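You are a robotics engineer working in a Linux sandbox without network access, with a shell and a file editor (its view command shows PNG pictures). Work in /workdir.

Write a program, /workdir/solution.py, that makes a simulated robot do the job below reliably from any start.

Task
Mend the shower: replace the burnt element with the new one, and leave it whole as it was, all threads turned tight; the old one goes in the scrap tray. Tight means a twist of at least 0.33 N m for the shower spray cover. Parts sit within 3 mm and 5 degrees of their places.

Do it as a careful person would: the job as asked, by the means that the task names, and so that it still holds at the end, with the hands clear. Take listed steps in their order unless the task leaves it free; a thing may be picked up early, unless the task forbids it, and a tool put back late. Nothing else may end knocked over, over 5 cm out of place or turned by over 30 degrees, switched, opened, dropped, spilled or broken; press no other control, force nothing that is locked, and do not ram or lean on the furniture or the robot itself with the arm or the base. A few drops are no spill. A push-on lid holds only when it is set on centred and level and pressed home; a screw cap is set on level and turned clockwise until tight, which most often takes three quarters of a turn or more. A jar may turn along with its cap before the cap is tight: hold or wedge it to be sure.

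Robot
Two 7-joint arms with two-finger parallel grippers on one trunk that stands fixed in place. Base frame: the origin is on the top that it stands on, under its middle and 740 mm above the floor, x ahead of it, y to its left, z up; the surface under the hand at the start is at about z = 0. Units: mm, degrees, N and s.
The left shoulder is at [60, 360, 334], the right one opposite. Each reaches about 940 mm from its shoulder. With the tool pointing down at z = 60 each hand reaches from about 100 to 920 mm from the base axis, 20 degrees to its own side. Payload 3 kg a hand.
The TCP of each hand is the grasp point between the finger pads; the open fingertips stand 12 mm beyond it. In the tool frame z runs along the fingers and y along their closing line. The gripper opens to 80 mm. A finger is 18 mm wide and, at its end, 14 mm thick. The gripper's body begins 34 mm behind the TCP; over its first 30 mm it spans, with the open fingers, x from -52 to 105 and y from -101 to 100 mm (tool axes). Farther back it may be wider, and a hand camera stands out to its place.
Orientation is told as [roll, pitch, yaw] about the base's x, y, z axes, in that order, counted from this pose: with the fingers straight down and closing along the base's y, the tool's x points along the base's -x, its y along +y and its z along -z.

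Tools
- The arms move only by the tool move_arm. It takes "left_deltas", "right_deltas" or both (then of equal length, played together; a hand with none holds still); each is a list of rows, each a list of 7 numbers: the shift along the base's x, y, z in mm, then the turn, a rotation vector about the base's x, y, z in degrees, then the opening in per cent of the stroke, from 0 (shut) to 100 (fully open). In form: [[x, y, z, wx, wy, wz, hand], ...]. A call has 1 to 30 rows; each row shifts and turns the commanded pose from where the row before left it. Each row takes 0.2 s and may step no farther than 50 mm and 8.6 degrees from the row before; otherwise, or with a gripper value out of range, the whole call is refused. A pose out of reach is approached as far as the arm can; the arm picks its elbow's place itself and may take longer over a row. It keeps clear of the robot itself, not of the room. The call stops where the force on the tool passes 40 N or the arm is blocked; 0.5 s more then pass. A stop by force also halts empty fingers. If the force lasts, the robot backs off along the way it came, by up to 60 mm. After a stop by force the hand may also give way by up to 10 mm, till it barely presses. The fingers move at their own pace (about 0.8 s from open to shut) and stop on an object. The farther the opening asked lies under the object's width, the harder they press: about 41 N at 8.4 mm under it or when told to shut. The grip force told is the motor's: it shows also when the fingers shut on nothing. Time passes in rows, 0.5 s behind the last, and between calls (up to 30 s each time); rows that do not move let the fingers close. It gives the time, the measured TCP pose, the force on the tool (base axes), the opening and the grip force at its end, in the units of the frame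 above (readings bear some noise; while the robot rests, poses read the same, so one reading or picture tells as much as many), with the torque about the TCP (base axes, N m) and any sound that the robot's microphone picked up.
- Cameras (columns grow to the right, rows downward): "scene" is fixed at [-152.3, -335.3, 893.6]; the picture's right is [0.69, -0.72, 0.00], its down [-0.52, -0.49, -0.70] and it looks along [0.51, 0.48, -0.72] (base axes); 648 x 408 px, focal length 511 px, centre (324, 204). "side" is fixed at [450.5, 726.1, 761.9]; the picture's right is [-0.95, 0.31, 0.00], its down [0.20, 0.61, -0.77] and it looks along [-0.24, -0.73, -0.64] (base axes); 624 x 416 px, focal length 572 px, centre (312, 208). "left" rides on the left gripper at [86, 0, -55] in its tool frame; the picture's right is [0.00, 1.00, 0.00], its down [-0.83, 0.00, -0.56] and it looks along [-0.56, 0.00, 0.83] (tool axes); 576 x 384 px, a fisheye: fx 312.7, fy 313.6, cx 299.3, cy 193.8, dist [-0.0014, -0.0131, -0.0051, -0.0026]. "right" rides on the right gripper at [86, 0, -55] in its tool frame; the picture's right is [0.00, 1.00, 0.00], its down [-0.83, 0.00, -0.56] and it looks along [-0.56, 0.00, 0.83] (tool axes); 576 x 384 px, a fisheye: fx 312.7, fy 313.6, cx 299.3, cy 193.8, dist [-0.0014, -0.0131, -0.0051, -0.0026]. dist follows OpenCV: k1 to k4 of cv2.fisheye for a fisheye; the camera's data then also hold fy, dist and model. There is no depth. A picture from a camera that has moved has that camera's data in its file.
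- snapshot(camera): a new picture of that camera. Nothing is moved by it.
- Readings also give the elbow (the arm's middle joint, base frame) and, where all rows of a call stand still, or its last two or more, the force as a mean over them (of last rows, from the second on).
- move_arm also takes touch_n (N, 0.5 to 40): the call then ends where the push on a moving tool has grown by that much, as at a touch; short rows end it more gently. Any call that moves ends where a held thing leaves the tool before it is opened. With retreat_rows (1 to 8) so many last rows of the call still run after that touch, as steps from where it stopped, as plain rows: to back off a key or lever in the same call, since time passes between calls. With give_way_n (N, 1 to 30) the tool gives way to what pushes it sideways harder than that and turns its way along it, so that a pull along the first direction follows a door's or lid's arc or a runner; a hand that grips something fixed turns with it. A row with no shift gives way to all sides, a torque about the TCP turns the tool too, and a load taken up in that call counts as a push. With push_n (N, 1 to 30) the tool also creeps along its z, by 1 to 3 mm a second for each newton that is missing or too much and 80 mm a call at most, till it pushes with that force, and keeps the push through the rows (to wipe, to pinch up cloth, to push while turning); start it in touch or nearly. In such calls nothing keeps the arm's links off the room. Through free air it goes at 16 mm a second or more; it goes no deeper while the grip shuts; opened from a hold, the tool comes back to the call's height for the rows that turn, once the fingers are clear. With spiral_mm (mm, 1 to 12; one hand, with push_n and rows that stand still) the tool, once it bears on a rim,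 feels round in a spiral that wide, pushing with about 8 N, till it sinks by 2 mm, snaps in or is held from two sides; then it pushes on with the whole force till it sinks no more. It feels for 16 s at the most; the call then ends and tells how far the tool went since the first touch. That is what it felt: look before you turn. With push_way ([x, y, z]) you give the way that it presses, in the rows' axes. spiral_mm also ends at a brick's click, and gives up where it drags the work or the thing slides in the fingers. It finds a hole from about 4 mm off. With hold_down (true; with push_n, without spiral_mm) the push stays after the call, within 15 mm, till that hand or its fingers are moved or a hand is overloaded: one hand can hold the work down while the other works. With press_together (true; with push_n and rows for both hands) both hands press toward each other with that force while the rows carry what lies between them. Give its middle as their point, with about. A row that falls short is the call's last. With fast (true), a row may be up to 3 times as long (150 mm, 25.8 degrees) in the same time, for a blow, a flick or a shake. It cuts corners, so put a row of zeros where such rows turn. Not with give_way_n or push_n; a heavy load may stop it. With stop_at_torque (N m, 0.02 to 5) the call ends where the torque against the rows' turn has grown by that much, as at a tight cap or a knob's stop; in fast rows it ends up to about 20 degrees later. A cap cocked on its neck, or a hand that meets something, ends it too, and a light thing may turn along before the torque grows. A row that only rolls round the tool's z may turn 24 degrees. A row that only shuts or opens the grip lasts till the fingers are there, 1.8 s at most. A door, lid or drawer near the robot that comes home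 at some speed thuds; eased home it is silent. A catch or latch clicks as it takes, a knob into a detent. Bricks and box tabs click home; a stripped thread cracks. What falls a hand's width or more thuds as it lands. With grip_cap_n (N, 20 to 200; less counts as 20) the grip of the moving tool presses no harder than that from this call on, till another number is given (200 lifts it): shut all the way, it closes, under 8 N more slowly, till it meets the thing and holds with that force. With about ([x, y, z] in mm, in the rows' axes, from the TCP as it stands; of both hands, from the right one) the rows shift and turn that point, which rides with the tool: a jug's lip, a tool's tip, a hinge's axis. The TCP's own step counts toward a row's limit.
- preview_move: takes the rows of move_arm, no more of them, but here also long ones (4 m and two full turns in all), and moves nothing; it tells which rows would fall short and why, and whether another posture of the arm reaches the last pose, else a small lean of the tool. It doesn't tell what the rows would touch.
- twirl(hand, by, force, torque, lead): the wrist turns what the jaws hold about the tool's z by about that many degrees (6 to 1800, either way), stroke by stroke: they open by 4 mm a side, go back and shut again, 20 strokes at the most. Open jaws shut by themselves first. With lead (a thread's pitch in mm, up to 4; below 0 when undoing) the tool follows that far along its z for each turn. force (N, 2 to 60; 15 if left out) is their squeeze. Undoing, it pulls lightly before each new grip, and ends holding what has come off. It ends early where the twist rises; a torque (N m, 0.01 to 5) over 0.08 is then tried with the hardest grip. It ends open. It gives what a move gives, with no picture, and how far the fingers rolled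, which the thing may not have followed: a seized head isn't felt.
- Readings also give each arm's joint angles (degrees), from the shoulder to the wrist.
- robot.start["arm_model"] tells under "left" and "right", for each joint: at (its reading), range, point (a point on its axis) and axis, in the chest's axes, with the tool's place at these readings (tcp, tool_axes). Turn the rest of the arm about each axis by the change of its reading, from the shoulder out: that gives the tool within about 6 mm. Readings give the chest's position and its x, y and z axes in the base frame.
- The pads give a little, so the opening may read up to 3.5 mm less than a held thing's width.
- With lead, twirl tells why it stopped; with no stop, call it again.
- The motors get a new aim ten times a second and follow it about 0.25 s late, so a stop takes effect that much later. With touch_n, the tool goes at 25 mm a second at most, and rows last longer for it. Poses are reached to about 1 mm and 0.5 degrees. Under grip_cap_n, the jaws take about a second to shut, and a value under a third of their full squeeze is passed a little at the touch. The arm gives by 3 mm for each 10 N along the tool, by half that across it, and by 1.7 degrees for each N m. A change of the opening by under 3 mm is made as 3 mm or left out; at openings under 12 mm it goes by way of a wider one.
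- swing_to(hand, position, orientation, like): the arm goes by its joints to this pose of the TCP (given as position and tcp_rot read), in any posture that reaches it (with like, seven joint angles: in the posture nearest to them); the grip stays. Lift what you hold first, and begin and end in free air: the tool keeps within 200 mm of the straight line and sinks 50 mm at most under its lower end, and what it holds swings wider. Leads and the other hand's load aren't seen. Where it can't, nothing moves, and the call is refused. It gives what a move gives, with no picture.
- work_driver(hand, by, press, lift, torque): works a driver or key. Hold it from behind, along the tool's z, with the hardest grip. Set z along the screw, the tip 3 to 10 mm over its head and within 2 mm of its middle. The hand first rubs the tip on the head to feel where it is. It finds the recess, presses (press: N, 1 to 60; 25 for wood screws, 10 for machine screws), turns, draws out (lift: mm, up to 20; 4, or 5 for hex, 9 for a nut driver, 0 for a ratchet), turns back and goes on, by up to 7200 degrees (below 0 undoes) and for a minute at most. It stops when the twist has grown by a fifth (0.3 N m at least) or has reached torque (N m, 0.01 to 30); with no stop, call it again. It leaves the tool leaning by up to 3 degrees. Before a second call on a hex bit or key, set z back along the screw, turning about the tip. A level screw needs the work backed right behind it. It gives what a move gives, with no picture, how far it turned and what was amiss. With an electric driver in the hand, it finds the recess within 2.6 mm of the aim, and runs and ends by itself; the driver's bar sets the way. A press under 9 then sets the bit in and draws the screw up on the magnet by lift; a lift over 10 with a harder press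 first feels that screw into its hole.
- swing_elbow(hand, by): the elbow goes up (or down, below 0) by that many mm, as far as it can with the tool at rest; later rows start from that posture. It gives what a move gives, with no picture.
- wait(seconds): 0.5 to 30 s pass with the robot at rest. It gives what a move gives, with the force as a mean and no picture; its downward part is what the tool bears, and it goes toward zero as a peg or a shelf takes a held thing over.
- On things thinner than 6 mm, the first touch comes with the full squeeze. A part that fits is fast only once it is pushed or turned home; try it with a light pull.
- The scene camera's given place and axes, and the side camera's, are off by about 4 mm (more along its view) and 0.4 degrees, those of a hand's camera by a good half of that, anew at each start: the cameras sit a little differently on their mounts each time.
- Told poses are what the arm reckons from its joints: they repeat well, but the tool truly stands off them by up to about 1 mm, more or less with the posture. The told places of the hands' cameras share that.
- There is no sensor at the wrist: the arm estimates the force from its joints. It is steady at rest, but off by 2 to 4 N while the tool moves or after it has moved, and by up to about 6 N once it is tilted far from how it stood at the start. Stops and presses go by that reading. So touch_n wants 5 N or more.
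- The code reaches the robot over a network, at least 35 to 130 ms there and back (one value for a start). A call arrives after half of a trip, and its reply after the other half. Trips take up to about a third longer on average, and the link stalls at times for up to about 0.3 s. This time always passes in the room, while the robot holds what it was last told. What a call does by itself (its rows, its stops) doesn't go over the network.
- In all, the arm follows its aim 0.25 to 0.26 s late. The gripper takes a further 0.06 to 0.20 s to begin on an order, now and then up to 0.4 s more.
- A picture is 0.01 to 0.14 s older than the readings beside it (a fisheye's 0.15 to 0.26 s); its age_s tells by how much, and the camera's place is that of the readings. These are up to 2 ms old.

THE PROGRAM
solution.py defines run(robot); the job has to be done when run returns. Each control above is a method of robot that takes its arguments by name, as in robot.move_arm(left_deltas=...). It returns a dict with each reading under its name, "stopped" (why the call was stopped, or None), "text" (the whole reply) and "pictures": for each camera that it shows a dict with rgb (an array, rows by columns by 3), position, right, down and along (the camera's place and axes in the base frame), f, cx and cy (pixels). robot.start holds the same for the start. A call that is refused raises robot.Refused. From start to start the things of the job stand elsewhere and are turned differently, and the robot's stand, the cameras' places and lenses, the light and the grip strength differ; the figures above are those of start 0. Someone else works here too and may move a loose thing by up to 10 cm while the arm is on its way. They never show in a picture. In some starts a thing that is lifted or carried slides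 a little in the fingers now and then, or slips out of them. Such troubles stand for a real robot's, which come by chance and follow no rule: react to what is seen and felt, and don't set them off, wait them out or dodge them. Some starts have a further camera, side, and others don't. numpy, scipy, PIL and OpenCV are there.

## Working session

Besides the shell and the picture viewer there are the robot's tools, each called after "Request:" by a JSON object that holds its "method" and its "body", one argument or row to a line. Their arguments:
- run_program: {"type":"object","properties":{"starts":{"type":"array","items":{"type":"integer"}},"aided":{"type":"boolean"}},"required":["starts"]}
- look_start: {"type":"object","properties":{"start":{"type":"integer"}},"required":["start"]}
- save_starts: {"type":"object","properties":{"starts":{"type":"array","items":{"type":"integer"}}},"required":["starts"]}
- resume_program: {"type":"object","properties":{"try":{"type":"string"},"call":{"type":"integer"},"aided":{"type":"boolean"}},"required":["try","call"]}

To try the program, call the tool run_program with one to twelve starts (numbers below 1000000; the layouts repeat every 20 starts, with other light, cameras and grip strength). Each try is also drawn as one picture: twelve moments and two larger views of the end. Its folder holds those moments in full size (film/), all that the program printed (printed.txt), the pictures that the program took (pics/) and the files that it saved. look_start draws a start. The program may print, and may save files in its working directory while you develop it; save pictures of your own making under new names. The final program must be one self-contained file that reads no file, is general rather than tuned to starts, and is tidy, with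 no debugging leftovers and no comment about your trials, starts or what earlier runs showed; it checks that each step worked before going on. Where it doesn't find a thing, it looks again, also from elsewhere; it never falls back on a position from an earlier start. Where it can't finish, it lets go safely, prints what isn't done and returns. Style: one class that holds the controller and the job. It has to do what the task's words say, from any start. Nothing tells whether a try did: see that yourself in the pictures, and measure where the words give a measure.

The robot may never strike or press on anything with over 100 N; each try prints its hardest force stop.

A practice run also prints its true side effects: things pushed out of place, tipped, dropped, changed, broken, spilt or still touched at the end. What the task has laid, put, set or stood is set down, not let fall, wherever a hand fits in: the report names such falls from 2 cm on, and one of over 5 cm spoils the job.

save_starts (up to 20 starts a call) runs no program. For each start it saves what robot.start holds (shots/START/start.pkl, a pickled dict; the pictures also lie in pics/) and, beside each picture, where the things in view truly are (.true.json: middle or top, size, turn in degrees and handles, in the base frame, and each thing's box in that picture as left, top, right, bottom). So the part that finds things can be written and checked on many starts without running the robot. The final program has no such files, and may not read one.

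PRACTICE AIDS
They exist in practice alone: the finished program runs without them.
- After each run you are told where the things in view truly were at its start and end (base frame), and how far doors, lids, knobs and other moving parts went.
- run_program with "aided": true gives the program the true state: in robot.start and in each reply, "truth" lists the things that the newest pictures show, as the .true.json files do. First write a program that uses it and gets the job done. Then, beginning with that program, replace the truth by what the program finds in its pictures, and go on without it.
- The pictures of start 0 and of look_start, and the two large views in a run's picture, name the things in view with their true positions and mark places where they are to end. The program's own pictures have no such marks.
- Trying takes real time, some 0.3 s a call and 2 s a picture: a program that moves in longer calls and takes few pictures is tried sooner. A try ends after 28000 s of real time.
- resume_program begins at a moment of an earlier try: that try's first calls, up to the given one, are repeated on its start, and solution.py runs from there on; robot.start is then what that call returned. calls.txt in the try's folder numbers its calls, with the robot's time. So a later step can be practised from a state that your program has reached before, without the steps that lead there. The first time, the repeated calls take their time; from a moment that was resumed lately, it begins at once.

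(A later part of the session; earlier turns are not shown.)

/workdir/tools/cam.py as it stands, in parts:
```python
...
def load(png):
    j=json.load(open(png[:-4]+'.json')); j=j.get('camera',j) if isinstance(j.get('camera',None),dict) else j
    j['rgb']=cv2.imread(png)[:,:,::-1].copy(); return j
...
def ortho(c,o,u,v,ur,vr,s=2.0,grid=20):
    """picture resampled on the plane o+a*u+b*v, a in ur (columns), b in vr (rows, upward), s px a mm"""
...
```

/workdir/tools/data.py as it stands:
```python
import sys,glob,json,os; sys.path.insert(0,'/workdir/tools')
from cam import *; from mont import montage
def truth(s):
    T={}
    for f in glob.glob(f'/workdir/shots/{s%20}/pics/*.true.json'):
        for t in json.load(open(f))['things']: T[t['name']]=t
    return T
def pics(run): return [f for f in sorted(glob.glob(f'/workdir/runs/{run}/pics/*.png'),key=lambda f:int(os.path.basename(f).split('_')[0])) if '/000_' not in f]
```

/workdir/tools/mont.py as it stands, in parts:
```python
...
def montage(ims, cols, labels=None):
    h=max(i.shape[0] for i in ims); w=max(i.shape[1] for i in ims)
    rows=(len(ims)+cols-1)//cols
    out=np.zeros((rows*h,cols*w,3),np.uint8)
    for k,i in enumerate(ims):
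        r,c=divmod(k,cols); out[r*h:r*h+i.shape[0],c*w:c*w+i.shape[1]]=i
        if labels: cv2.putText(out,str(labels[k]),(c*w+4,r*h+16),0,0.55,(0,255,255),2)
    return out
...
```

View /workdir/v/a.png

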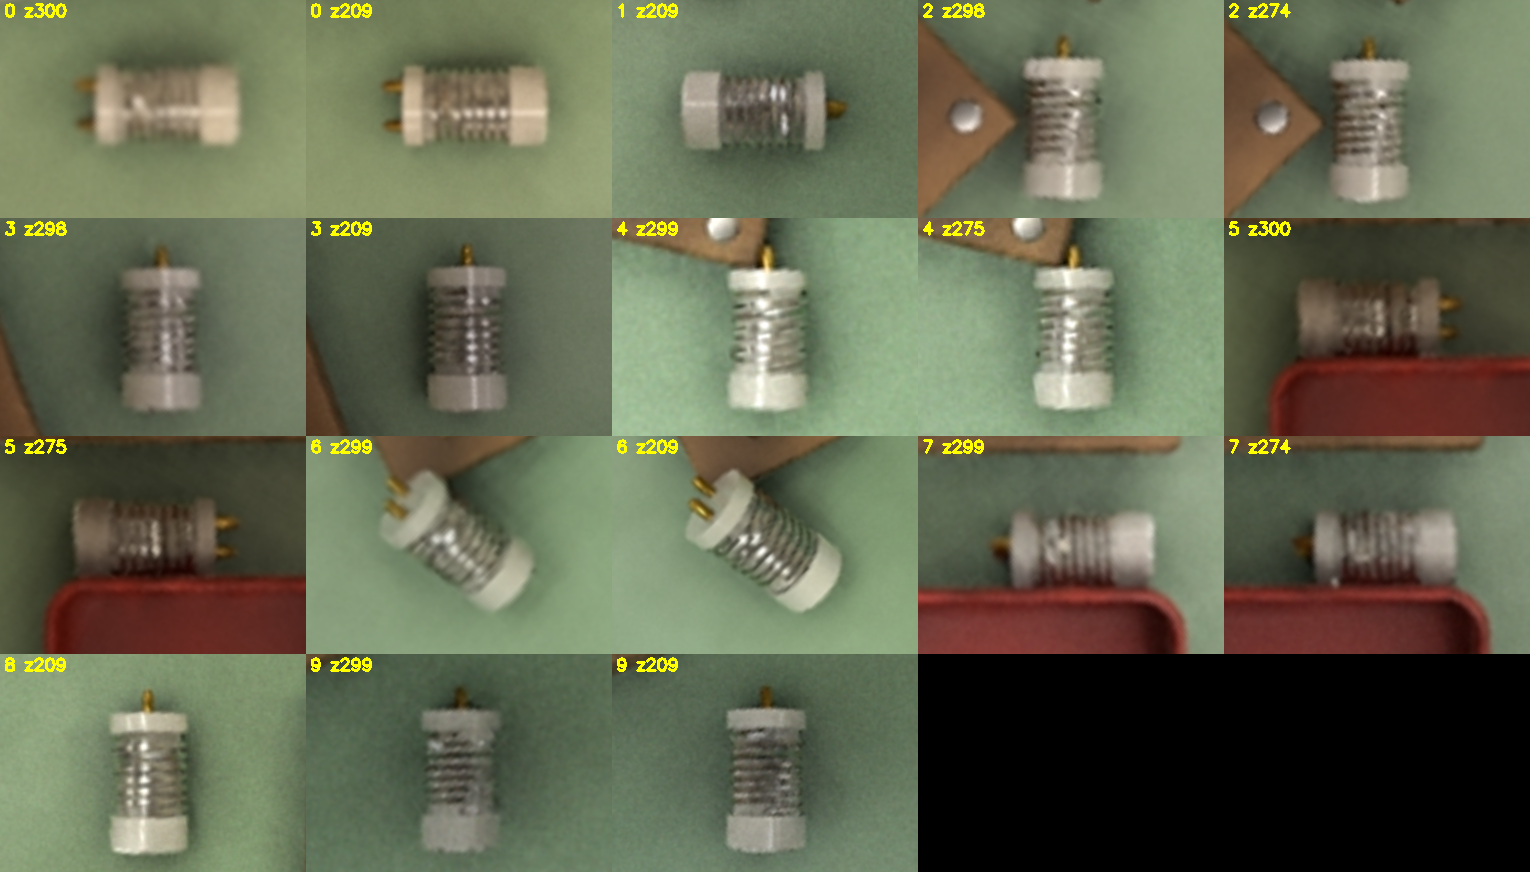

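```bash
cd /workdir && cat > src/a_geometry.py <<'EOF'
"""Mends the electric shower with two arms.

One hand, the fitter, takes off the cover, the strainer and the chamber with its seal, lays the
burnt element in the scrap tray and builds the shower up again. The other hand, the helper, picks
up the new element, passes it over head first and shows the fitter where its pins are.
Lengths are in mm, angles in degrees, forces in N.
"""
import itertools

import cv2
import numpy as np
from scipy import ndimage
from scipy.optimize import least_squares, minimize
from scipy.spatial.transform import Rotation

UP = np.array([0.0, 0.0, 1.0])
DOWN = np.diag([-1.0, 1.0, -1.0])
SIDE = {"left": 1, "right": -1}
CAMERA = np.array([86.0, 0.0, -55.0])


# Geometry

def turn(vector):
    """The matrix of a rotation vector."""
    return Rotation.from_rotvec(np.asarray(vector, float), degrees=True).as_matrix()


def heading(angle):
    return np.array([np.cos(np.radians(angle)), np.sin(np.radians(angle)), 0.0])


def bearing(vector):
    return np.degrees(np.arctan2(vector[1], vector[0]))


def wrap(angle, period=360):
    return (angle + period / 2) % period - period / 2


def unit(vector):
    return vector / max(np.linalg.norm(vector), 1e-9)


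def at(point, height):
    return np.array([point[0], point[1], height], float)


def apart(a, b):
    """Distance in plan."""
    return float(np.hypot(a[0] - b[0], a[1] - b[1]))


def attitude(yaw, lean=(0, 0, 0)):
    """Axes of a tool that points down, is turned by yaw and then leant by a rotation vector."""
    return turn(lean) @ turn(yaw * UP) @ DOWN


def yaw_and_lean(axes):
    lean = unit(np.cross(-UP, axes[:, 2])) * np.degrees(np.arccos(np.clip(-axes[2, 2], -1, 1)))
    return bearing(-(turn(-lean) @ axes)[:, 0]), lean


def circle(centre, axis, radius, count=32):
    first = unit(np.cross(axis, UP if abs(axis[2]) < 0.9 else heading(0)))
    angles = np.linspace(0, 2 * np.pi, count, endpoint=False)[:, None]
    return centre + radius * (np.cos(angles) * first + np.sin(angles) * np.cross(axis, first))


def plan_grid(centre, half, step):
    """Points in plan, indexed by x and then y."""
    lines = [c + np.arange(-h, h + step / 2, step) for c, h in zip(centre[:2], half)]
    return np.stack(np.meshgrid(*lines, indexing="ij"), -1)


def raised(points, height):
    return np.concatenate([points[..., :2], np.full(points.shape[:-1] + (1,), float(height))], -1)


def ramp(value, low, high):
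    return np.clip((value - low) / (high - low), 0, 1)


# Obstacles: upright prisms with rounded corners, whose front face may lean back

def block(centre, yaw, half, top, rounding=0.0, slope=None):
    return dict(centre=np.array(centre[:2], float), yaw=yaw, half=np.array(half, float), top=top,
                rounding=rounding, slope=slope)


def column(centre, radius, top):
    return block(centre, 0, (radius, radius), top, radius)


def distance_to(solid, points):
    """Signed distance of points from a prism."""
    local = (points[..., :2] - solid["centre"]) @ turn(solid["yaw"] * UP)[:2, :2]
    beyond = np.abs(local) - solid["half"] + solid["rounding"]
    side = np.linalg.norm(np.maximum(beyond, 0), axis=-1) + np.minimum(beyond.max(-1), 0) - solid["rounding"]
    over = points[..., 2] - solid["top"]
    gap = np.hypot(np.maximum(side, 0), np.maximum(over, 0)) + np.minimum(np.maximum(side, over), 0)
    if solid["slope"]:
        face = points[..., 2] - solid["slope"] * (local[..., 0] + solid["half"][0])
        gap = np.maximum(gap, face / np.hypot(1, solid["slope"]))
    return gap


def corners(solid):
    """Points whose convex hull is the prism."""
    inner = (solid["half"] - solid["rounding"]) * np.array([[1, 1], [1, -1], [-1, 1], [-1, -1]])
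    foot = (inner[:, None] + circle(np.zeros(3), UP, solid["rounding"], 12)[:, :2]).reshape(-1, 2)
    head = foot.copy()
    if solid["slope"]:
        head[:, 0] = np.maximum(head[:, 0], solid["top"] / solid["slope"] - solid["half"][0])
    placed = np.concatenate([raised(foot, 0), raised(head, solid["top"])]) @ turn(solid["yaw"] * UP).T
    return placed + at(solid["centre"], 0)


def box_points(xs, ys, zs, step):
    lines = [np.linspace(a, b, int(np.ceil((b - a) / step)) + 1) for a, b in (xs, ys, zs)]
    return np.array(list(itertools.product(*lines)))


def hand_points(width):
    """Points on the fingers, and on the rest of the hand and its wrist, in the tool's frame."""
    finger = np.concatenate([box_points((-9, 9), (0, 13), (-5, 12), 9), box_points((-10, 10), (12, 26), (-30, -20), 14)])
    finger = finger + [0, width / 2, 0]
    body = [box_points((-17, 17), (-100, 100), (-34, -34), 17), box_points((-21, 21), (-101, 101), (-105, -60), 42),
            box_points((-52, -52), (-16, 16), (-79, -44), 18), box_points((-25, 25), (-95, 95), (-155, -125), 50)]
    body += [box_points((x, x), (-14, 14), (z, z), 28) for x, z in ((97, -48), (109, -68), (73, -60), (86, -81), (50, -78))]
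    body += [circle(z * UP, UP, 52, 10) for z in (-140, -180, -220, -265)]
    return np.concatenate([finger, finger * [1, -1, 1]]), np.concatenate(body)
EOF
cat > src/b_vision.py <<'EOF'


# Pictures

def distortion(angle, view):
    return angle * np.polyval([*view["dist"][::-1], 1], angle ** 2)


def project(view, points):
    """Column and row of points in a fisheye picture."""
    local = (points - view["origin"]) @ view["axes"].T
    radial = np.hypot(local[..., 0], local[..., 1]) + 1e-9
    angle = np.minimum(np.arctan2(radial, local[..., 2]), 1.35)
    return view["centre"] + view["focal"] * local[..., :2] * (distortion(angle, view) / radial)[..., None]


def rays(view, pixels):
    flat = (pixels - view["centre"]) / view["focal"]
    radial = np.linalg.norm(flat, axis=-1) + 1e-9
    angle = radial
    for _ in range(6):
        angle = angle + radial - distortion(angle, view)
    return np.concatenate([flat * (np.sin(angle) / radial)[..., None], np.cos(angle)[..., None]], -1) @ view["axes"]


def pick(image, pixels):
    return ndimage.map_coordinates(image, [pixels[..., 1], pixels[..., 0]], order=1)


def sample(view, name, points):
    return pick(view[name], project(view, points))


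def tints(rgb):
    """Log brightness, and the logs of red and of blue over green."""
    logs = np.log(cv2.GaussianBlur(np.asarray(rgb, np.float32), (0, 0), 0.8) + 4)
    return logs.mean(-1), logs[..., 0] - logs[..., 1], logs[..., 2] - logs[..., 1]


def materials(rgb, table_tint):
    """How much each pixel looks like each material, judged against the table's own tint."""
    light, red, blue = tints(rgb)
    red, blue = red - table_tint[0], blue - table_tint[1]
    pale = ramp(blue + 0.25 * np.minimum(red, 0.2), 0.06, 0.17) * ramp(red, 0.62, 0.5) * ramp(blue - red, 0.36, 0.26)
    return dict(light=light, pale=pale,
                table=(1 - pale) * ramp(red, 0.3, 0.2) * ramp(np.abs(blue), 0.2, 0.12),
                wood=ramp(red, 0.2, 0.3) * ramp(red, 0.72, 0.6) * ramp(blue, 0.06, 0),
                red=ramp(red, 0.55, 0.75), blue=ramp(blue - red, 0.3, 0.6),
                brass=ramp(red - blue, 0.2, 1.0) * ramp(blue, 0, -0.2))


def past_the_hand(view, position, axes, width):
    """The pixels that the camera's own hand doesn't fill."""
    rows, columns = view["light"].shape
    way = rays(view, np.stack(np.meshgrid(np.arange(columns), np.arange(rows)), -1).astype(float)) @ axes
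    eye = (view["origin"] - position) @ axes
    hidden = way[..., 2] < -0.36 * way[..., 0]
    for x in (-11, 0, 11):
        reach = (x - eye[0]) / np.minimum(way[..., 0], -1e-6)
        y, z = np.abs(eye[1] + reach * way[..., 1]) - width / 2, eye[2] + reach * way[..., 2]
        hidden |= (z < 15) & (y > -3) & (y < 17 + 14 * ramp(z, 0, -20))
    return (~hidden).astype(np.float32)


def without(view, solids, margin=3):
    """The view with what these solids may fill marked as unseen."""
    seen = view["seen"].copy()
    for solid in solids:
        points = corners(solid)
        between = np.linspace(0, 1, 5)[:, None, None, None]
        points = (between * points[::3, None] + (1 - between) * points[::3]).reshape(-1, 3).tolist() + points.tolist()
        outline = cv2.convexHull(np.rint(project(view, np.array(points))).astype(np.int32))
        cv2.fillConvexPoly(seen, outline, 0)
        cv2.polylines(seen, [outline], True, 0, 2 * margin)
    return dict(view, seen=seen)


def in_any(views, name, points):
    return np.max([sample(view, name, points) * sample(view, "seen", points) for view in views], 0)


def in_all(views, name, points):
    """The least share of a material among the views that show each point; 0 where none does."""
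    seen = np.array([sample(view, "seen", points) > 0.5 for view in views])
    return np.where(seen, [sample(view, name, points) for view in views], 1).min(0) * seen.any(0)


def filtered(image, kernel):
    return cv2.filter2D(image.astype(np.float32), -1, (kernel / kernel.sum()).astype(np.float32),
                        borderType=cv2.BORDER_CONSTANT)


def ring_mean(image, step, inner, outer):
    radius = np.linalg.norm(plan_grid((0, 0), [step * np.ceil(outer / step)] * 2, step), axis=-1)
    return filtered(image, (radius >= inner) & (radius <= outer))


def peak(image):
    return np.unravel_index(np.argmax(image), image.shape)


def fit_box(inside, outside, grid, half, yaws, band, front_only=False):
    """Score, centre and yaw of the rectangle that has the one map just inside it and the other just outside."""
    step = grid[1, 0, 0] - grid[0, 0, 0]
    cells = plan_grid((0, 0), [step * np.ceil((np.hypot(*half) + band) / step)] * 2, step)
    best = (-1, None, None)
    for yaw in yaws:
        local = cells @ turn(yaw * UP)[:2, :2]
        edge = (np.abs(local) - half).max(-1)
        used = (np.abs(edge) < band) & ((local[..., 0] < 40 - half[0]) | (not front_only))
        score = filtered(inside, used & (edge < 0)) * filtered(outside, used & (edge >= 0))
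        best = max(best, (float(score.max()), grid[peak(score)], yaw), key=lambda found: found[0])
    return best


def blobs(image, grid, count, spacing):
    """Places and strengths of the strongest peaks of a map on a regular grid."""
    step = np.linalg.norm(grid[1, 0] - grid[0, 0])
    top = (image == ndimage.maximum_filter(image, 2 * int(spacing / step) + 1)) & (image > 0)
    top[[0, -1]] = top[:, [0, -1]] = False
    found = []
    for i, j in sorted(np.argwhere(top).tolist(), key=lambda cell: -image[tuple(cell)])[:count]:
        place = grid[i, j].copy()
        for a, b in (((i - 1, j), (i + 1, j)), ((i, j - 1), (i, j + 1))):
            bend = max(2 * image[i, j] - image[a] - image[b], 1e-9)
            place += (grid[b] - grid[i, j]) * (image[b] - image[a]) / (2 * bend)
        found.append((place, float(image[i, j])))
    return found


def dark_spots(view, centre, reach, size, count):
    """The darkest spots of about this radius on the level plane round centre."""
    step = size / 3
    grid = raised(plan_grid(centre, (reach, reach), step), centre[2])
    light = sample(view, "light", grid)
    depth = ndimage.gaussian_filter(light, 5) - ndimage.gaussian_filter(light, 2)
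    return blobs(depth * (ndimage.minimum_filter(sample(view, "seen", grid), 9) > 0.9), grid, count, 2 * size)


def spray_holes(view, near, reach=15):
    """The middle of the cover's three rings of holes, in space, or None."""
    spots = np.array([place for place, _ in dark_spots(view, near, reach + 24, 1.1, 90)]).reshape(-1, 3)[:, :2]
    if len(spots) < 20:
        return None

    def misses(fit, points):
        radius = np.linalg.norm(points - fit[..., None, :2], axis=-1) / fit[..., 2:]
        return radius - HOLE_RING * np.clip(np.rint(radius / HOLE_RING), 1, 3)

    tries = np.concatenate([raised(plan_grid(near, (reach, reach), 0.7), s).reshape(-1, 3) for s in (0.95, 1, 1.05)])
    fit = tries[np.argmax(np.exp(-2 * misses(tries, spots) ** 2).sum(-1))]
    for limit in (1.2, 0.6):
        holes = spots[np.abs(misses(fit, spots)) < limit]
        if len(holes) < 24:
            return None
        fit = least_squares(misses, fit, args=(holes,), loss="soft_l1", f_scale=0.15).x
    if np.median(np.abs(misses(fit, holes))) > 0.17:
        return None
    return view["origin"] + (at(fit, near[2]) - view["origin"]) / fit[2]


def outline_contrast(view, name, points, band):
    """Along the outline of the points' convex hull: how much more of a material lies inside than outside."""
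    pixels = project(view, points)
    hull = pixels[cv2.convexHull(pixels.astype(np.float32), returnPoints=False)[:, 0]]
    edges = np.roll(hull, -1, 0) - hull
    lengths = np.linalg.norm(edges, axis=1) + 1e-9
    pieces = np.ceil(lengths / 2).astype(int)
    edge = np.repeat(np.arange(len(hull)), pieces)
    share = (np.arange(len(edge)) - (np.cumsum(pieces) - pieces)[edge] + 0.5) / pieces[edge]
    line = hull[edge] + share[:, None] * edges[edge]
    scale = view["focal"][0] / np.linalg.norm(points.mean(0) - view["origin"])
    outward = (edges[:, ::-1] * [1, -1] / lengths[:, None])[edge] * max(band * scale, 1.5)
    probes = line + np.array([-1, -0.4, 0.4, 1])[:, None, None] * outward
    weights = (lengths / pieces)[edge] * pick(view["seen"], probes).min(0) / lengths.sum()
    return weights @ (np.array([0.5, 0.5, -0.5, -0.5]) @ pick(view[name], probes)), weights.sum()


def fit_outline(views, name, shape, start, steps, cost=lambda fit: 0):
    """Fit the convex body shape(fit) to a material's outline; gives the fit and its contrast."""
    def contrast(fit, band):
        found, seen = np.sum([outline_contrast(view, name, shape(fit), band) for view in views], 0)
        return found / max(seen, 0.4 * len(views))

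    fit = np.array(start, float)
    for band in (4, 1.5):
        simplex = np.vstack([fit, fit + np.diag(steps) * band / 4])
        fit = minimize(lambda f: cost(f) - contrast(f, band), fit, method="Nelder-Mead",
                       options=dict(initial_simplex=simplex, xatol=0.05, fatol=1e-3, maxfev=300)).x
    return fit, contrast(fit, 1.5)


def cylinder(centre, axis, radius, length):
    return np.concatenate([circle(centre + end * length / 2 * axis, axis, radius) for end in (-1, 1)])
EOF
cat > tools/offline.py <<'EOF'
import sys; sys.path.insert(0,'/workdir/tools')
from data import *
import data
HOLE_RING=6.6
exec(open('/workdir/src/a_geometry.py').read()); exec(open('/workdir/src/b_vision.py').read())
np.set_printoptions(precision=2,suppress=True,linewidth=200)
MOUNT=np.array([[0,1,0],[-0.8284,0,-0.5602],[-0.5602,0,0.8284]])
def mkview(f,tint=None,width=0):
    c=load(f)
    if tint is None:
        _,r,b=tints(c['rgb']); tint=(np.median(r[60:300,40:540]),np.median(b[60:300,40:540]))
    v=dict(origin=np.array(c['position']),axes=np.array([c['right'],c['down'],c['along']]),focal=np.array([c['f'],c['fy']]),centre=np.array([c['cx'],c['cy']]),dist=c['dist'],rgb=c['rgb'],tint=tint,**materials(c['rgb'],tint))
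    ax=v['axes'].T@MOUNT; v['tool']=(v['origin']-ax@CAMERA,ax)
    v['seen']=past_the_hand(v,*v['tool'],width); v['hand']=f.split('_')[-1][:-4]
    return v
def classes(v):
    im=(v['table'][...,None]*[0,140,0]+v['pale'][...,None]*[255,255,255]+v['wood'][...,None]*[40,110,170]+v['red'][...,None]*[0,0,255]+v['blue'][...,None]*[255,0,0]+v['brass'][...,None]*[0,255,255])
    return (im.clip(0,255)*(0.4+0.6*v['seen'][...,None])).astype(np.uint8)
EOF
python3 - <<'EOF'
exec(open('tools/offline.py').read())
ims=[]
for s in (0,5,4):
    fs=pics(f'020_start{s}'); v=mkview(fs[0]); w=mkview(fs[1]); t={v['hand']:v['tint'],w['hand']:w['tint']}
    c=mkview(fs[3],t[fs[3].split('_')[-1][:-4]],80); e=mkview(fs[6],t[fs[6].split('_')[-1][:-4]],0)
    ims+=[cv2.resize(classes(x)[::-1,::-1],None,fx=.68,fy=.68,interpolation=cv2.INTER_AREA) for x in (v,w,c,e)]
cv2.imwrite('v/a.png',montage(ims,4))
EOF
```

```text
(no output)
```

View /workdir/v/a.png

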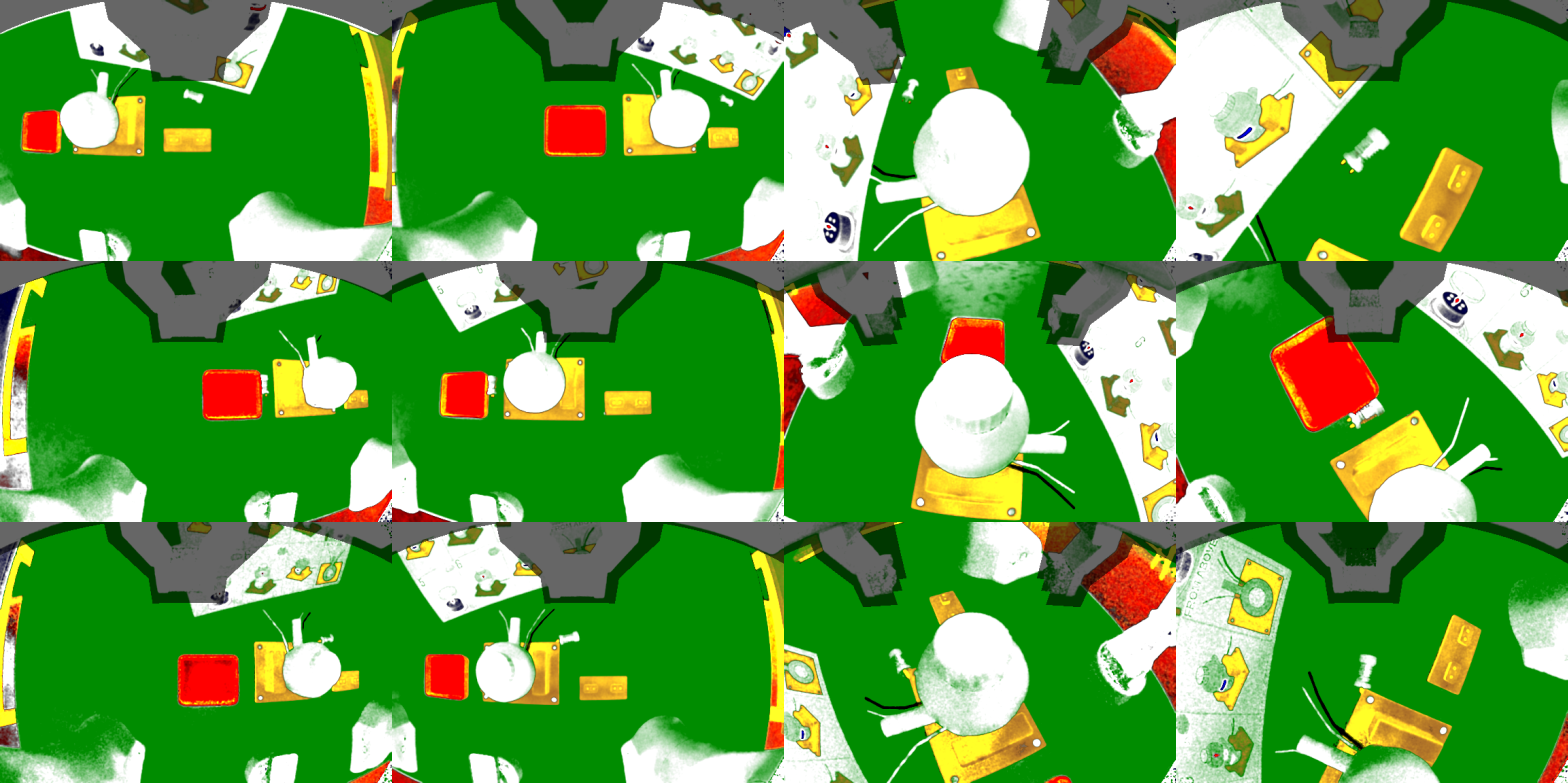

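```bash
cd /workdir && cat > src/c_finders.py <<'EOF'


# Finding the things of the job

def find_shower(views):
    """The shower's axis in plan: a pale dome with the cradle's wood all round its foot."""
    grid = plan_grid(*WORK_AREA, 4)
    dome = ring_mean(in_all(views, "pale", raised(grid, 148)), 4, 0, 26)
    foot = ring_mean(in_any(views, "wood", raised(grid, 14)), 4, 54, 62)
    score = dome * foot
    return grid[peak(score)] if score.max() > 0.25 else None


def shower_solids(views, axis):
    """The cradle with its cheeks, and the shower's pipe and wires."""
    grid = plan_grid(axis, (130, 130), 2)
    table = in_any(views, "table", raised(grid, 6))
    _, _, yaw = fit_box(1 - table, table, grid, (64, 86), np.arange(-90, 90, 2), 8)
    pipe = np.array([axis + out * heading(yaw)[:2] for out in (75, 85, 95)])
    if in_all(views, "pale", raised(pipe, 55)).mean() < in_all(views, "pale", raised(2 * axis - pipe, 55)).mean():
        yaw += 180
    along, across = heading(yaw)[:2], heading(yaw + 90)[:2]
    return dict(plate=block(axis, yaw, (64, 86), 15), cheeks=block(axis, yaw, (42, 72), 67),
                pipe=block(axis + 70 * along, yaw, (36, 11), 68))


def find_tray(views):
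    grid = plan_grid(*WORK_AREA, 4)
    red = ring_mean(in_all(views, "red", raised(grid, 28)), 4, 0, 45)
    if red.max() < 0.5:
        return None
    grid = plan_grid(grid[peak(red)], (120, 120), 2)
    red = in_all(views, "red", raised(grid, 28))
    score, centre, yaw = fit_box(red, 1 - red, grid, (50, 60), np.arange(-90, 90, 3), 8)
    return block(centre, yaw, (50, 60), 30, 10) if score > 0.4 else None


def find_rest(views, known):
    grid = plan_grid(*WORK_AREA, 4)
    wood = in_all(views, "wood", raised(grid, 14))
    for solid in known:
        wood[distance_to(solid, raised(grid, 1)) < 12] = 0
    wood = ring_mean(wood, 4, 0, 30)
    if wood.max() < 0.5:
        return None
    grid = plan_grid(grid[peak(wood)], (100, 100), 2)
    wood = in_all(views, "wood", raised(grid, 14))
    _, centre, yaw = fit_box(wood, 1 - wood, grid, (25, 50), np.arange(-90, 90, 3), 6)
    return block(centre, yaw, (25, 50), 20)


def find_leaflet(views):
    """The leaflet's stand, from the straight edge that it makes with the table."""
    grid = plan_grid((400, 0), (450, 750), 6)
    floor = raised(grid, 0)
    table = in_any(views, "table", floor)
    paper = np.minimum(1 - table, in_any(views, "pale", floor))
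    score, centre, yaw = fit_box(paper, table, grid, (97, 210), np.arange(-45, 45, 2), 18, front_only=True)
    return block(centre, yaw, (97, 215), 268, slope=2.0) if score > 0.2 else None


def element_shape(fit):
    return cylinder(fit[:3], element_axis(fit), ELEMENT_RADIUS, ELEMENT_BODY)


def element_axis(fit):
    return heading(fit[3]) * np.cos(np.radians(fit[4])) + UP * np.sin(np.radians(fit[4]))


def pale_things(views, solids):
    """Places of small pale things on the table, the likeliest first."""
    grid = raised(plan_grid(*WORK_AREA, 3), 14)
    pale = in_all([without(view, solids) for view in views], "pale", grid)
    score = ring_mean(pale, 3, 0, 13) * (1 - ring_mean(pale, 3, 30, 42)) ** 2
    return [place for place, strength in blobs(score, grid, 4, 25) if strength > 0.2]


def find_element(views, near, reach=40):
    """Middle of the lying element's body and the way that its pins point, or None."""
    grid = plan_grid(near, (reach + 32, reach + 32), 1.5)
    pale = in_all(views[-1:], "pale", raised(grid, ELEMENT_RADIUS))
    score, centre, yaw = fit_box(pale, 1 - pale, grid, (ELEMENT_BODY / 2, ELEMENT_RADIUS), np.arange(0, 180, 7.5), 6)
    if score < 0.25:
        return None

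    def unsupported(fit):
        slant = np.radians(fit[4])
        lowest = fit[2] - ELEMENT_RADIUS * np.cos(slant) - ELEMENT_BODY / 2 * abs(np.sin(slant))
        return 0.002 * abs(fit[4]) + 0.01 * abs(lowest)

    fits = [fit_outline(views, "pale", element_shape, [*centre, ELEMENT_RADIUS + abs(slant) / 3, yaw, slant],
                        (3, 3, 2, 8, 8), unsupported) for slant in (0, -20, 20)]
    fit, contrast = max(fits, key=lambda found: found[1] - unsupported(found[0]))
    centre, axis = fit[:3], element_axis(fit)

    def pins_at(way):
        tips = np.concatenate([circle(centre + out * way, way, 6, 24) for out in (23, 25)])
        return sum(np.sort(in_any([view], "brass", tips) * (1 - in_any([view], "wood", centre + 1.5 * (tips - centre)).mean()))[-6:].mean() for view in views)

    def head_at(way):
        band = np.concatenate([circle(centre + out * way, way, ELEMENT_RADIUS, 24) for out in (11.5, 13.5)])
        band = band[band[:, 2] > centre[2] + 3]
        return sum(sample(view, "light", band).mean() for view in views)

    return centre, axis, contrast, (pins_at(axis) - pins_at(-axis)) / len(views), (head_at(-axis) - head_at(axis)) / len(views)
EOF
cat >> tools/offline.py <<'EOF'
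WORK_AREA=((300,0),(340,680)); ELEMENT_RADIUS=11.5; ELEMENT_BODY=41.
exec(open('/workdir/src/c_finders.py').read())
ROBOT=[column((0,0),48,900),column((45,360),105,600),column((45,-360),105,600)]
EOF
cat > tools/t_survey.py <<'EOF'
exec(open('tools/offline.py').read())
import time
for s in range(10):
    T=truth(s); fs=pics(f'020_start{s}'); V=[mkview(f) for f in fs[:2]]; t={v['hand']:v['tint'] for v in V}
    c0=np.array(T['shower spray cover']['centre'][:2]); t0=time.time()
    ax=find_shower(V); hs=[spray_holes(v,at(ax,154)) for v in V]
    ax2=np.mean([h[:2] for h in hs if h is not None],0) if any(h is not None for h in hs) else ax
    S=shower_solids(V,ax2); body=column(ax2,51,154); tr=find_tray([without(v,[body]) for v in V]); lf=find_leaflet(V)
    rs=find_rest([without(v,[body]) for v in V],[S['plate'],tr,lf])
    L=T['electric shower leaflet']
    print(s,'axis',ax-c0,[None if h is None else h-at(c0,154) for h in hs],'yaw',S['plate']['yaw'],'tray',tr['centre']-c0,tr['yaw'],'rest',rs['centre']-c0,rs['yaw'],'leaf',lf['centre']-L['centre'][:2],lf['yaw']-L['yaw']-90)
    pt=pale_things(V,[body,S['pipe'],lf]+ROBOT); e=np.array(T['new element']['centre'])
    print('    cand',[(p-e)[:2].round() for p in pt],round(time.time()-t0,1))
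    E=[mkview(f,t[f.split('_')[-1][:-4]]) for f in fs[5:7]]; t0=time.time()
    r=find_element([without(v,[body,S['pipe'],lf]) for v in V+E[-1:]],pt[0])
    print('    elem',r[0]+3*r[1]-e,round(bearing(r[1])),round(np.degrees(np.arcsin(r[1][2]))),np.array(r[2:]),round(time.time()-t0,1))
EOF
python3 tools/t_survey.py
```

```text
0 axis [ 1. -4.] [array([-2.2 , -6.06,  2.43]), array([-0.11,  6.44, 10.66])] yaw 0 tray [-13. 186.] 0 rest [ -31. -174.] 0 leaf [7. 7.] 1.0
    cand [array([-4., -9.]), array([-371.,  458.]), array([ 263., -477.]), array([ 266., -288.])] 1.3
    elem [ 0.46 -1.38 -4.05] 70 0 [0.33 0.33 0.2 ] 0.9
1 axis [-3.  0.] [array([ -2.36, -10.35,  10.04]), array([-3.69,  5.74,  7.72])] yaw 2 tray [-17. 184.] 0 rest [ -31. -180.] 0 leaf [  0. -17.] 0.0
    cand [array([-12., -10.]), array([-336.,  520.]), array([-336.,  -32.]), array([-144.,  915.])] 1.4
    elem [ 0.39 -3.78  1.39] 32 -6 [0.25 0.45 0.21] 1.2
2 axis [-3.  0.] [array([-4.76,  5.62,  8.5 ]), array([-2.3 , -2.59, 10.98])] yaw 2 tray [-17. 184.] 0 rest [ -33. -172.] 0 leaf [ 9. 30.] 0.0
    cand [array([-9., 11.]), array([ 204., -130.]), array([ 272., -207.]), array([-234., -181.])] 1.3
    elem [-6.11  8.56  2.03] 137 6 [ 0.35 -0.43 -0.31] 0.8
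3 axis [-3.  4.] [array([ -4.15, -10.51,   8.25]), array([-2.48,  0.07, 11.13])] yaw 0 tray [-17. 182.] 0 rest [ -31. -178.] 0 leaf [-1.  1.] 0.0
    cand [array([-1.,  5.]), array([-207.,  336.])] 1.4
    elem [ 2.51  5.96 -0.5 ] 74 0 [ 0.23 -0.43 -0.37] 0.9
4 axis [-5.  2.] [array([-0.03,  7.72,  8.56]), array([-2.67, -2.9 ,  5.22])] yaw 0 tray [-17. 184.] 0 rest [351. 362.] -6 leaf [-1.  7.] -1.0
    cand [array([ -2., -10.]), array([-172.,  803.]), array([-18., 808.]), array([-109.,  804.])] 1.4
    elem [-1.93  0.13 -0.5 ] 101 0 [0.28 0.34 0.27] 0.8
5 axis [-3.  0.] [array([-4.93,  9.65,  4.89]), array([-4.8 , -2.75,  8.03])] yaw 2 tray [-19. 184.] 0 rest [ -33. -174.] 0 leaf [-3.  5.] -1.0
    cand [array([7., 1.]), array([-125.,  623.]), array([-311., -287.]), array([-118.,  579.])] 1.4
    elem [ 5.8  -5.37  2.53] 7 5 [ 0.32 -0.38 -0.12] 1.0
6 axis [-3.  8.] [array([-3.27, -9.18, 11.23]), array([-4.99,  2.03, 14.29])] yaw 0 tray [-17. 186.] 0 rest [ -35. -176.] 0 leaf [3. 3.] 0.0
    cand [array([-7.,  0.])] 1.4
    elem [-2.09  0.63 -6.13] 115 -5 [ 0.2   0.41 -0.04] 0.9
7 axis [1. 0.] [array([-3.2 , -6.79,  8.75]), array([-2.81,  6.99,  9.07])] yaw 0 tray [-17. 184.] 0 rest [ -33. -176.] 0 leaf [ 2. 26.] 0.0
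    cand [array([-12.,   1.]), array([ 246., -332.]), array([ 340., -404.]), array([-280.,  161.])] 1.4
    elem [-0.91  3.19  0.49] 9 0 [0.3  0.32 0.48] 1.1
8 axis [1. 0.] [array([-2.5 , -6.24,  7.94]), array([-0.52,  4.07,  7.17])] yaw 0 tray [-13. 182.] 0 rest [ -31. -174.] 0 leaf [  0. -13.] 1.0
    cand [array([ -1., -11.]), array([ -7., 827.]), array([-202., -124.]), array([-202., -124.])] 1.5
    elem [-1.42 -1.53 -0.5 ] 91 0 [0.25 0.35 0.25] 0.9
9 axis [-3. -4.] [array([-6.35, -6.73,  5.18]), array([-4.59,  4.13, 10.08])] yaw 0 tray [-19. 182.] 0 rest [ -35. -176.] 0 leaf [-9. 13.] 1.0
    cand [array([-15.,   2.]), array([-198.,  372.]), array([-56., 768.]), array([ 15., 769.])] 1.4
    elem [-9.09  0.57 -0.45] 159 0 [ 0.32 -0.42 -0.24] 1.0
```

```bash
cd /workdir && cat > tools/t_rings.py <<'EOF'
exec(open('tools/offline.py').read())
R=[];ims=[]
for s in (0,2,3,4,5,6,7):
    T=truth(s); fs=pics(f'020_start{s}'); c0=at(T['shower spray cover']['centre'],154)
    for f in fs[2:5]+fs[7:10]:
        v=mkview(f,(0,0),80)
        sp=dark_spots(v,c0,32,1.1,50); P=np.array([p for p,_ in sp])[:,:2]; k=np.array([a for _,a in sp])
        P=P[:36]; m=P.mean(0); r=np.sort(np.linalg.norm(P-m,axis=1))
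        print(s,v['hand'],m-c0[:2],r[:6].mean().round(2),r[6:18].mean().round(2),r[18:].mean().round(2),r[18:].std().round(2),k[[0,35,36]])
        if s in(0,5): ims.append(ortho(load(f),c0,[1,0,0],[0,1,0],(-36,36),(-36,36),3.6,grid=0))
cv2.imwrite('v/a.png',montage(ims,6))
EOF
python3 tools/t_rings.py
```

```text
0 left [-1.49  1.95] 6.6 13.78 20.89 0.04 [0.34 0.21 0.18]
0 left [ 2.53 -0.69] 6.91 14.12 22.87 4.43 [0.3  0.12 0.1 ]
0 left [ 2.34 -1.03] 6.68 13.75 21.28 2.21 [0.32 0.2  0.2 ]
0 right [-2.27 -0.07] 6.16 12.67 19.55 1.71 [0.36 0.23 0.23]
0 right [ 3.1  -2.01] 6.32 12.78 20.42 3.87 [0.42 0.13 0.11]
0 right [2.89 1.25] 6.11 12.67 19.95 3.03 [0.35 0.24 0.24]
2 left [ 4.34 -2.32] 6.39 13.27 20.12 0.05 [0.53 0.35 0.19]
2 left [5.52 3.77] 6.91 13.52 23.01 4.97 [0.44 0.16 0.14]
2 left [-3.54 -0.31] 6.39 13.26 20.1 0.05 [0.49 0.3  0.27]
2 right [0.86 3.62] 6.62 13.75 20.86 0.03 [0.56 0.33 0.29]
2 right [1.41 0.78] 7.07 14.0 23.83 5.3 [0.46 0.17 0.14]
2 right [ 2.22 -2.35] 6.6 13.73 21.4 2.33 [0.6  0.37 0.37]
3 left [0.82 2.49] 6.57 13.67 20.71 0.03 [0.49 0.33 0.18]
3 left [-1.32 -0.  ] 6.61 13.67 21.12 1.91 [0.44 0.19 0.17]
3 left [ 0.28 -1.41] 6.52 13.64 20.69 0.05 [0.47 0.28 0.2 ]
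3 right [-1.91 -2.13] 6.47 13.31 21.36 3.9 [0.37 0.23 0.22]
3 right [ 2.24 -0.6 ] 6.44 14.24 22.19 3.56 [0.44 0.19 0.15]
3 right [3.33 0.45] 6.78 13.49 21.87 4.38 [0.36 0.25 0.24]
4 left [-0.79 -0.78] 6.36 13.21 20.07 0.05 [0.54 0.36 0.29]
4 left [ 1.61 -0.29] 6.44 13.28 20.99 2.41 [0.43 0.21 0.2 ]
4 left [-0.36  0.27] 6.44 13.31 20.53 1.84 [0.52 0.3  0.29]
4 right [-2.5   0.94] 6.25 13.01 19.73 0.05 [0.55 0.32 0.32]
4 right [ 3.4  -0.64] 6.4 13.5 23.22 3.9 [0.45 0.16 0.15]
4 right [3.08 0.22] 6.2 12.96 19.63 0.05 [0.55 0.4  0.28]
5 right [-3.36  0.16] 6.39 13.3 20.17 0.05 [0.5  0.3  0.14]
5 right [ 2.02 -0.01] 6.67 13.67 23.11 5.85 [0.46 0.19 0.19]
5 right [1.13 1.42] 6.39 13.32 20.19 0.05 [0.49 0.32 0.13]
5 left [ 3.63 -1.05] 6.28 12.99 20.37 3.17 [0.44 0.3  0.3 ]
5 left [2.94 3.91] 6.53 13.05 21.17 4.2 [0.39 0.18 0.17]
5 left [-4.38 -0.04] 6.23 12.96 20.08 1.77 [0.43 0.27 0.26]
6 left [1.34 0.75] 6.74 14.04 21.28 0.06 [0.51 0.33 0.19]
6 left [0.33 0.52] 6.88 14.05 22.34 3.05 [0.43 0.13 0.11]
6 left [-1.42 -0.39] 6.71 13.96 21.18 0.06 [0.49 0.29 0.17]
6 right [-2.29  0.8 ] 6.57 13.6 20.62 0.03 [0.54 0.3  0.27]
6 right [ 0.92 -1.74] 6.62 13.64 22.6 3.69 [0.53 0.29 0.27]
6 right [0.17 1.09] 6.54 13.61 20.65 0.04 [0.54 0.36 0.32]
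7 left [-0.24 -0.64] 6.62 14.01 22.35 5.31 [0.43 0.3  0.29]
7 left [ 1.8  -1.23] 6.48 13.44 20.77 1.88 [0.4  0.18 0.18]
7 left [-0.99  2.18] 6.47 13.44 20.39 0.06 [0.42 0.26 0.26]
7 right [-1.14 -0.42] 6.48 13.43 20.39 0.05 [0.51 0.31 0.21]
7 right [ 3.85 -1.06] 7.12 15.14 24.28 4.33 [0.43 0.15 0.15]
7 right [-0.05  0.23] 6.47 13.42 20.38 0.05 [0.5  0.33 0.27]
```

View /workdir/v/a.png

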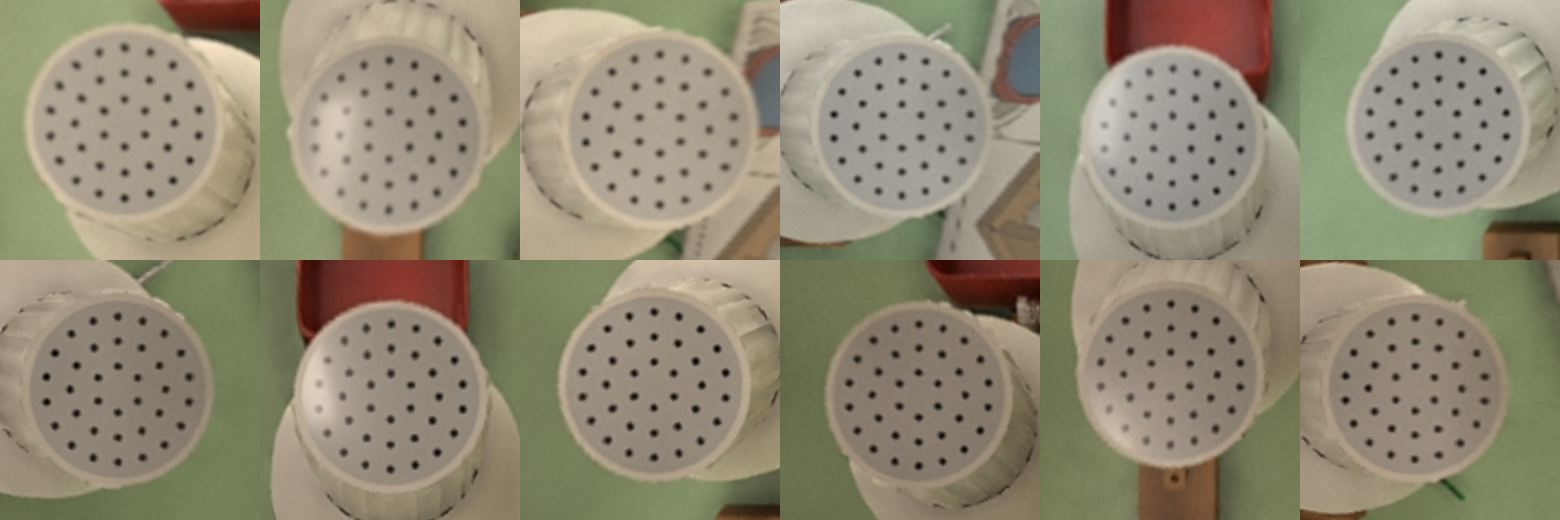

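```bash
cd /workdir && python3 - <<'EOF'
s=open('src/b_vision.py').read()
s=s.replace('''        return radius - HOLE_RING * np.clip(np.rint(radius / HOLE_RING), 1, 3)
''','''        return radius - HOLE_RINGS[np.abs(radius[..., None] - HOLE_RINGS).argmin(-1)]
''').replace("for s in (0.95, 1, 1.05)])","for s in (0.92, 0.96, 1, 1.04, 1.08)])")
s+='''

def corrected(view, error):
    """The view with its camera shifted and turned, in its own axes, by the error of its mount."""
    return dict(view, origin=view["origin"] + error[:3] @ view["axes"], axes=turn(error[3:]) @ view["axes"])


def fit_mount(sightings, height):
    """The mount's error and the place of a mark at a known height, from (view, place seen) pairs."""
    def misses(fit):
        mark, out = at(fit[6:], height), [fit[:3] / 3, fit[3:6] / 0.25]
        for view, seen in sightings:
            true, told = corrected(view, fit[:6]), view["axes"] @ (seen - view["origin"])
            miss = true["axes"] @ (mark - true["origin"]) - told
            along = (miss @ unit(told)) * unit(told)
            out.append((miss - along) / 0.2 + along / (0.4 * (np.linalg.norm(told) / 140) ** 2))
        return np.concatenate(out)

    fit = least_squares(misses, np.r_[np.zeros(6), sightings[0][1][:2]], loss="soft_l1", f_scale=2)
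    return fit.x[:6], fit.x[6:], float(np.abs(fit.fun[6:]).max())
'''
open('src/b_vision.py','w').write(s)
s=open('tools/offline.py').read().replace("HOLE_RING=6.6","HOLE_RINGS=np.array([6.5,13.5,20.5])")
open('tools/offline.py','w').write(s)
EOF
cat > tools/t_cal.py <<'EOF'
exec(open('tools/offline.py').read())
import time
D=[]
for s in range(10):
    T=truth(s); fs=pics(f'020_start{s}'); c0=at(T['shower spray cover']['centre'],154)
    for g in (fs[2:5],fs[7:10]):
        if len(g)<3: continue
        h=g[0].split('_')[-1]; g=g+[f for f in fs[:2] if f.endswith(h)]
        V=[mkview(f,(0,0),80 if i<3 else 0) for i,f in enumerate(g)]; t0=time.time()
        S=[(v,spray_holes(v,c0+[3,-4,0])) for v in V]; D.append((s,h,c0,S))
for k in (0.99,1,1.01):
  tot=[]
  for s,h,c0,S in D:
    S=[(v,v['origin']+(p-v['origin'])*k) for v,p in S if p is not None]
    e,a,m=fit_mount(S,154); tot.append([*e,m])
    if k==1: print(s,h,len(S),e,a-c0[:2],round(m,1),' 3 only',fit_mount(S[:3],154)[0]-e)
  print(k,np.mean(tot,0),np.std(tot,0))
EOF
python3 tools/t_cal.py
```

```text
0.99 [-0.17  0.61  0.61  0.11 -0.05  0.05  1.26] [1.42 1.28 3.   0.12 0.19 0.17 0.39]
0 left.png 4 [ 0.59 -1.75  0.99  0.02  0.12  0.04] [0.42 0.33] 1.2  3 only [-0.3   0.12  0.   -0.05 -0.13 -0.05]
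0 right.png 4 [-0.49  1.87 -8.11 -0.04 -0.09  0.11] [0.21 0.48] 0.7  3 only [ 0.24 -0.2   0.    0.08  0.09 -0.11]
1 left.png 4 [-1.13 -0.26 -1.59  0.19 -0.04  0.25] [-0.56 -0.8 ] 1.0  3 only [ 0.17  0.44 -0.04 -0.19  0.06 -0.25]
2 left.png 4 [-0.04  3.14 -0.18  0.12 -0.    0.07] [0.76 0.06] 0.9  3 only [ 0.01  0.15 -0.01 -0.06  0.   -0.07]
2 right.png 4 [-3.18 -0.13  2.21  0.1  -0.08 -0.11] [0.45 0.37] 1.5  3 only [ 0.28  0.24 -0.01 -0.1   0.12  0.11]
3 left.png 4 [ 1.09 -0.07  1.47  0.08 -0.37  0.07] [-0.06  0.56] 0.5  3 only [ 0.82  0.17 -0.03 -0.07  0.34 -0.07]
3 right.png 4 [ 0.8   0.94 -1.83  0.1  -0.01 -0.16] [-0.24  0.17] 0.5  3 only [-0.03  0.19 -0.01 -0.08 -0.01  0.16]
4 left.png 4 [-2.05 -0.02 -2.52  0.01 -0.39 -0.08] [-0.21  0.19] 1.0  3 only [ 1.    0.01 -0.07 -0.    0.4   0.08]
4 right.png 4 [-1.04  1.68 -4.37  0.2   0.15 -0.12] [ 0.   -0.56] 1.5  3 only [-0.34  0.43 -0.05 -0.17 -0.13  0.12]
5 right.png 4 [ 0.67  1.34 -0.78  0.2   0.03 -0.09] [-0.73  0.11] 1.1  3 only [-0.12  0.41 -0.02 -0.17 -0.04  0.09]
5 left.png 4 [ 0.53  2.7  -4.17  0.06  0.05  0.01] [-0.65  0.71] 1.0  3 only [-0.15  0.02  0.01 -0.01 -0.06 -0.01]
6 left.png 4 [ 0.24  0.63  5.65  0.35 -0.16  0.16] [-0.09  0.72] 1.0  3 only [ 0.36  0.73 -0.04 -0.32  0.15 -0.16]
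6 right.png 4 [-0.47  1.47  1.92 -0.05 -0.08  0.16] [-0.85  0.23] 2.8  3 only [ 0.2  -0.18  0.01  0.08  0.08 -0.16]
7 left.png 4 [-2.56 -0.18 -0.74  0.04 -0.22  0.07] [-0.83  0.09] 0.7  3 only [ 0.63  0.08 -0.05 -0.04  0.26 -0.07]
7 right.png 4 [ 0.08  0.26 -0.37  0.11 -0.12 -0.11] [-0.31 -0.27] 1.0  3 only [ 0.25  0.24 -0.   -0.1   0.11  0.11]
8 left.png 4 [ 1.45 -1.12 -2.53 -0.03  0.04 -0.02] [-0.24 -0.59] 0.3  3 only [-0.15 -0.03  0.    0.01 -0.06  0.02]
9 left.png 4 [ 1.34 -0.77  1.03  0.37 -0.17  0.59] [0.17 0.95] 0.7  3 only [ 0.4   0.88 -0.06 -0.36  0.13 -0.59]
1 [-0.25  0.57 -0.82  0.11 -0.08  0.05  1.02] [1.32 1.29 3.02 0.12 0.15 0.18 0.55]
1.01 [-0.32  0.53 -2.24  0.1  -0.11  0.05  1.06] [1.34 1.3  3.05 0.12 0.25 0.18 0.56]
```

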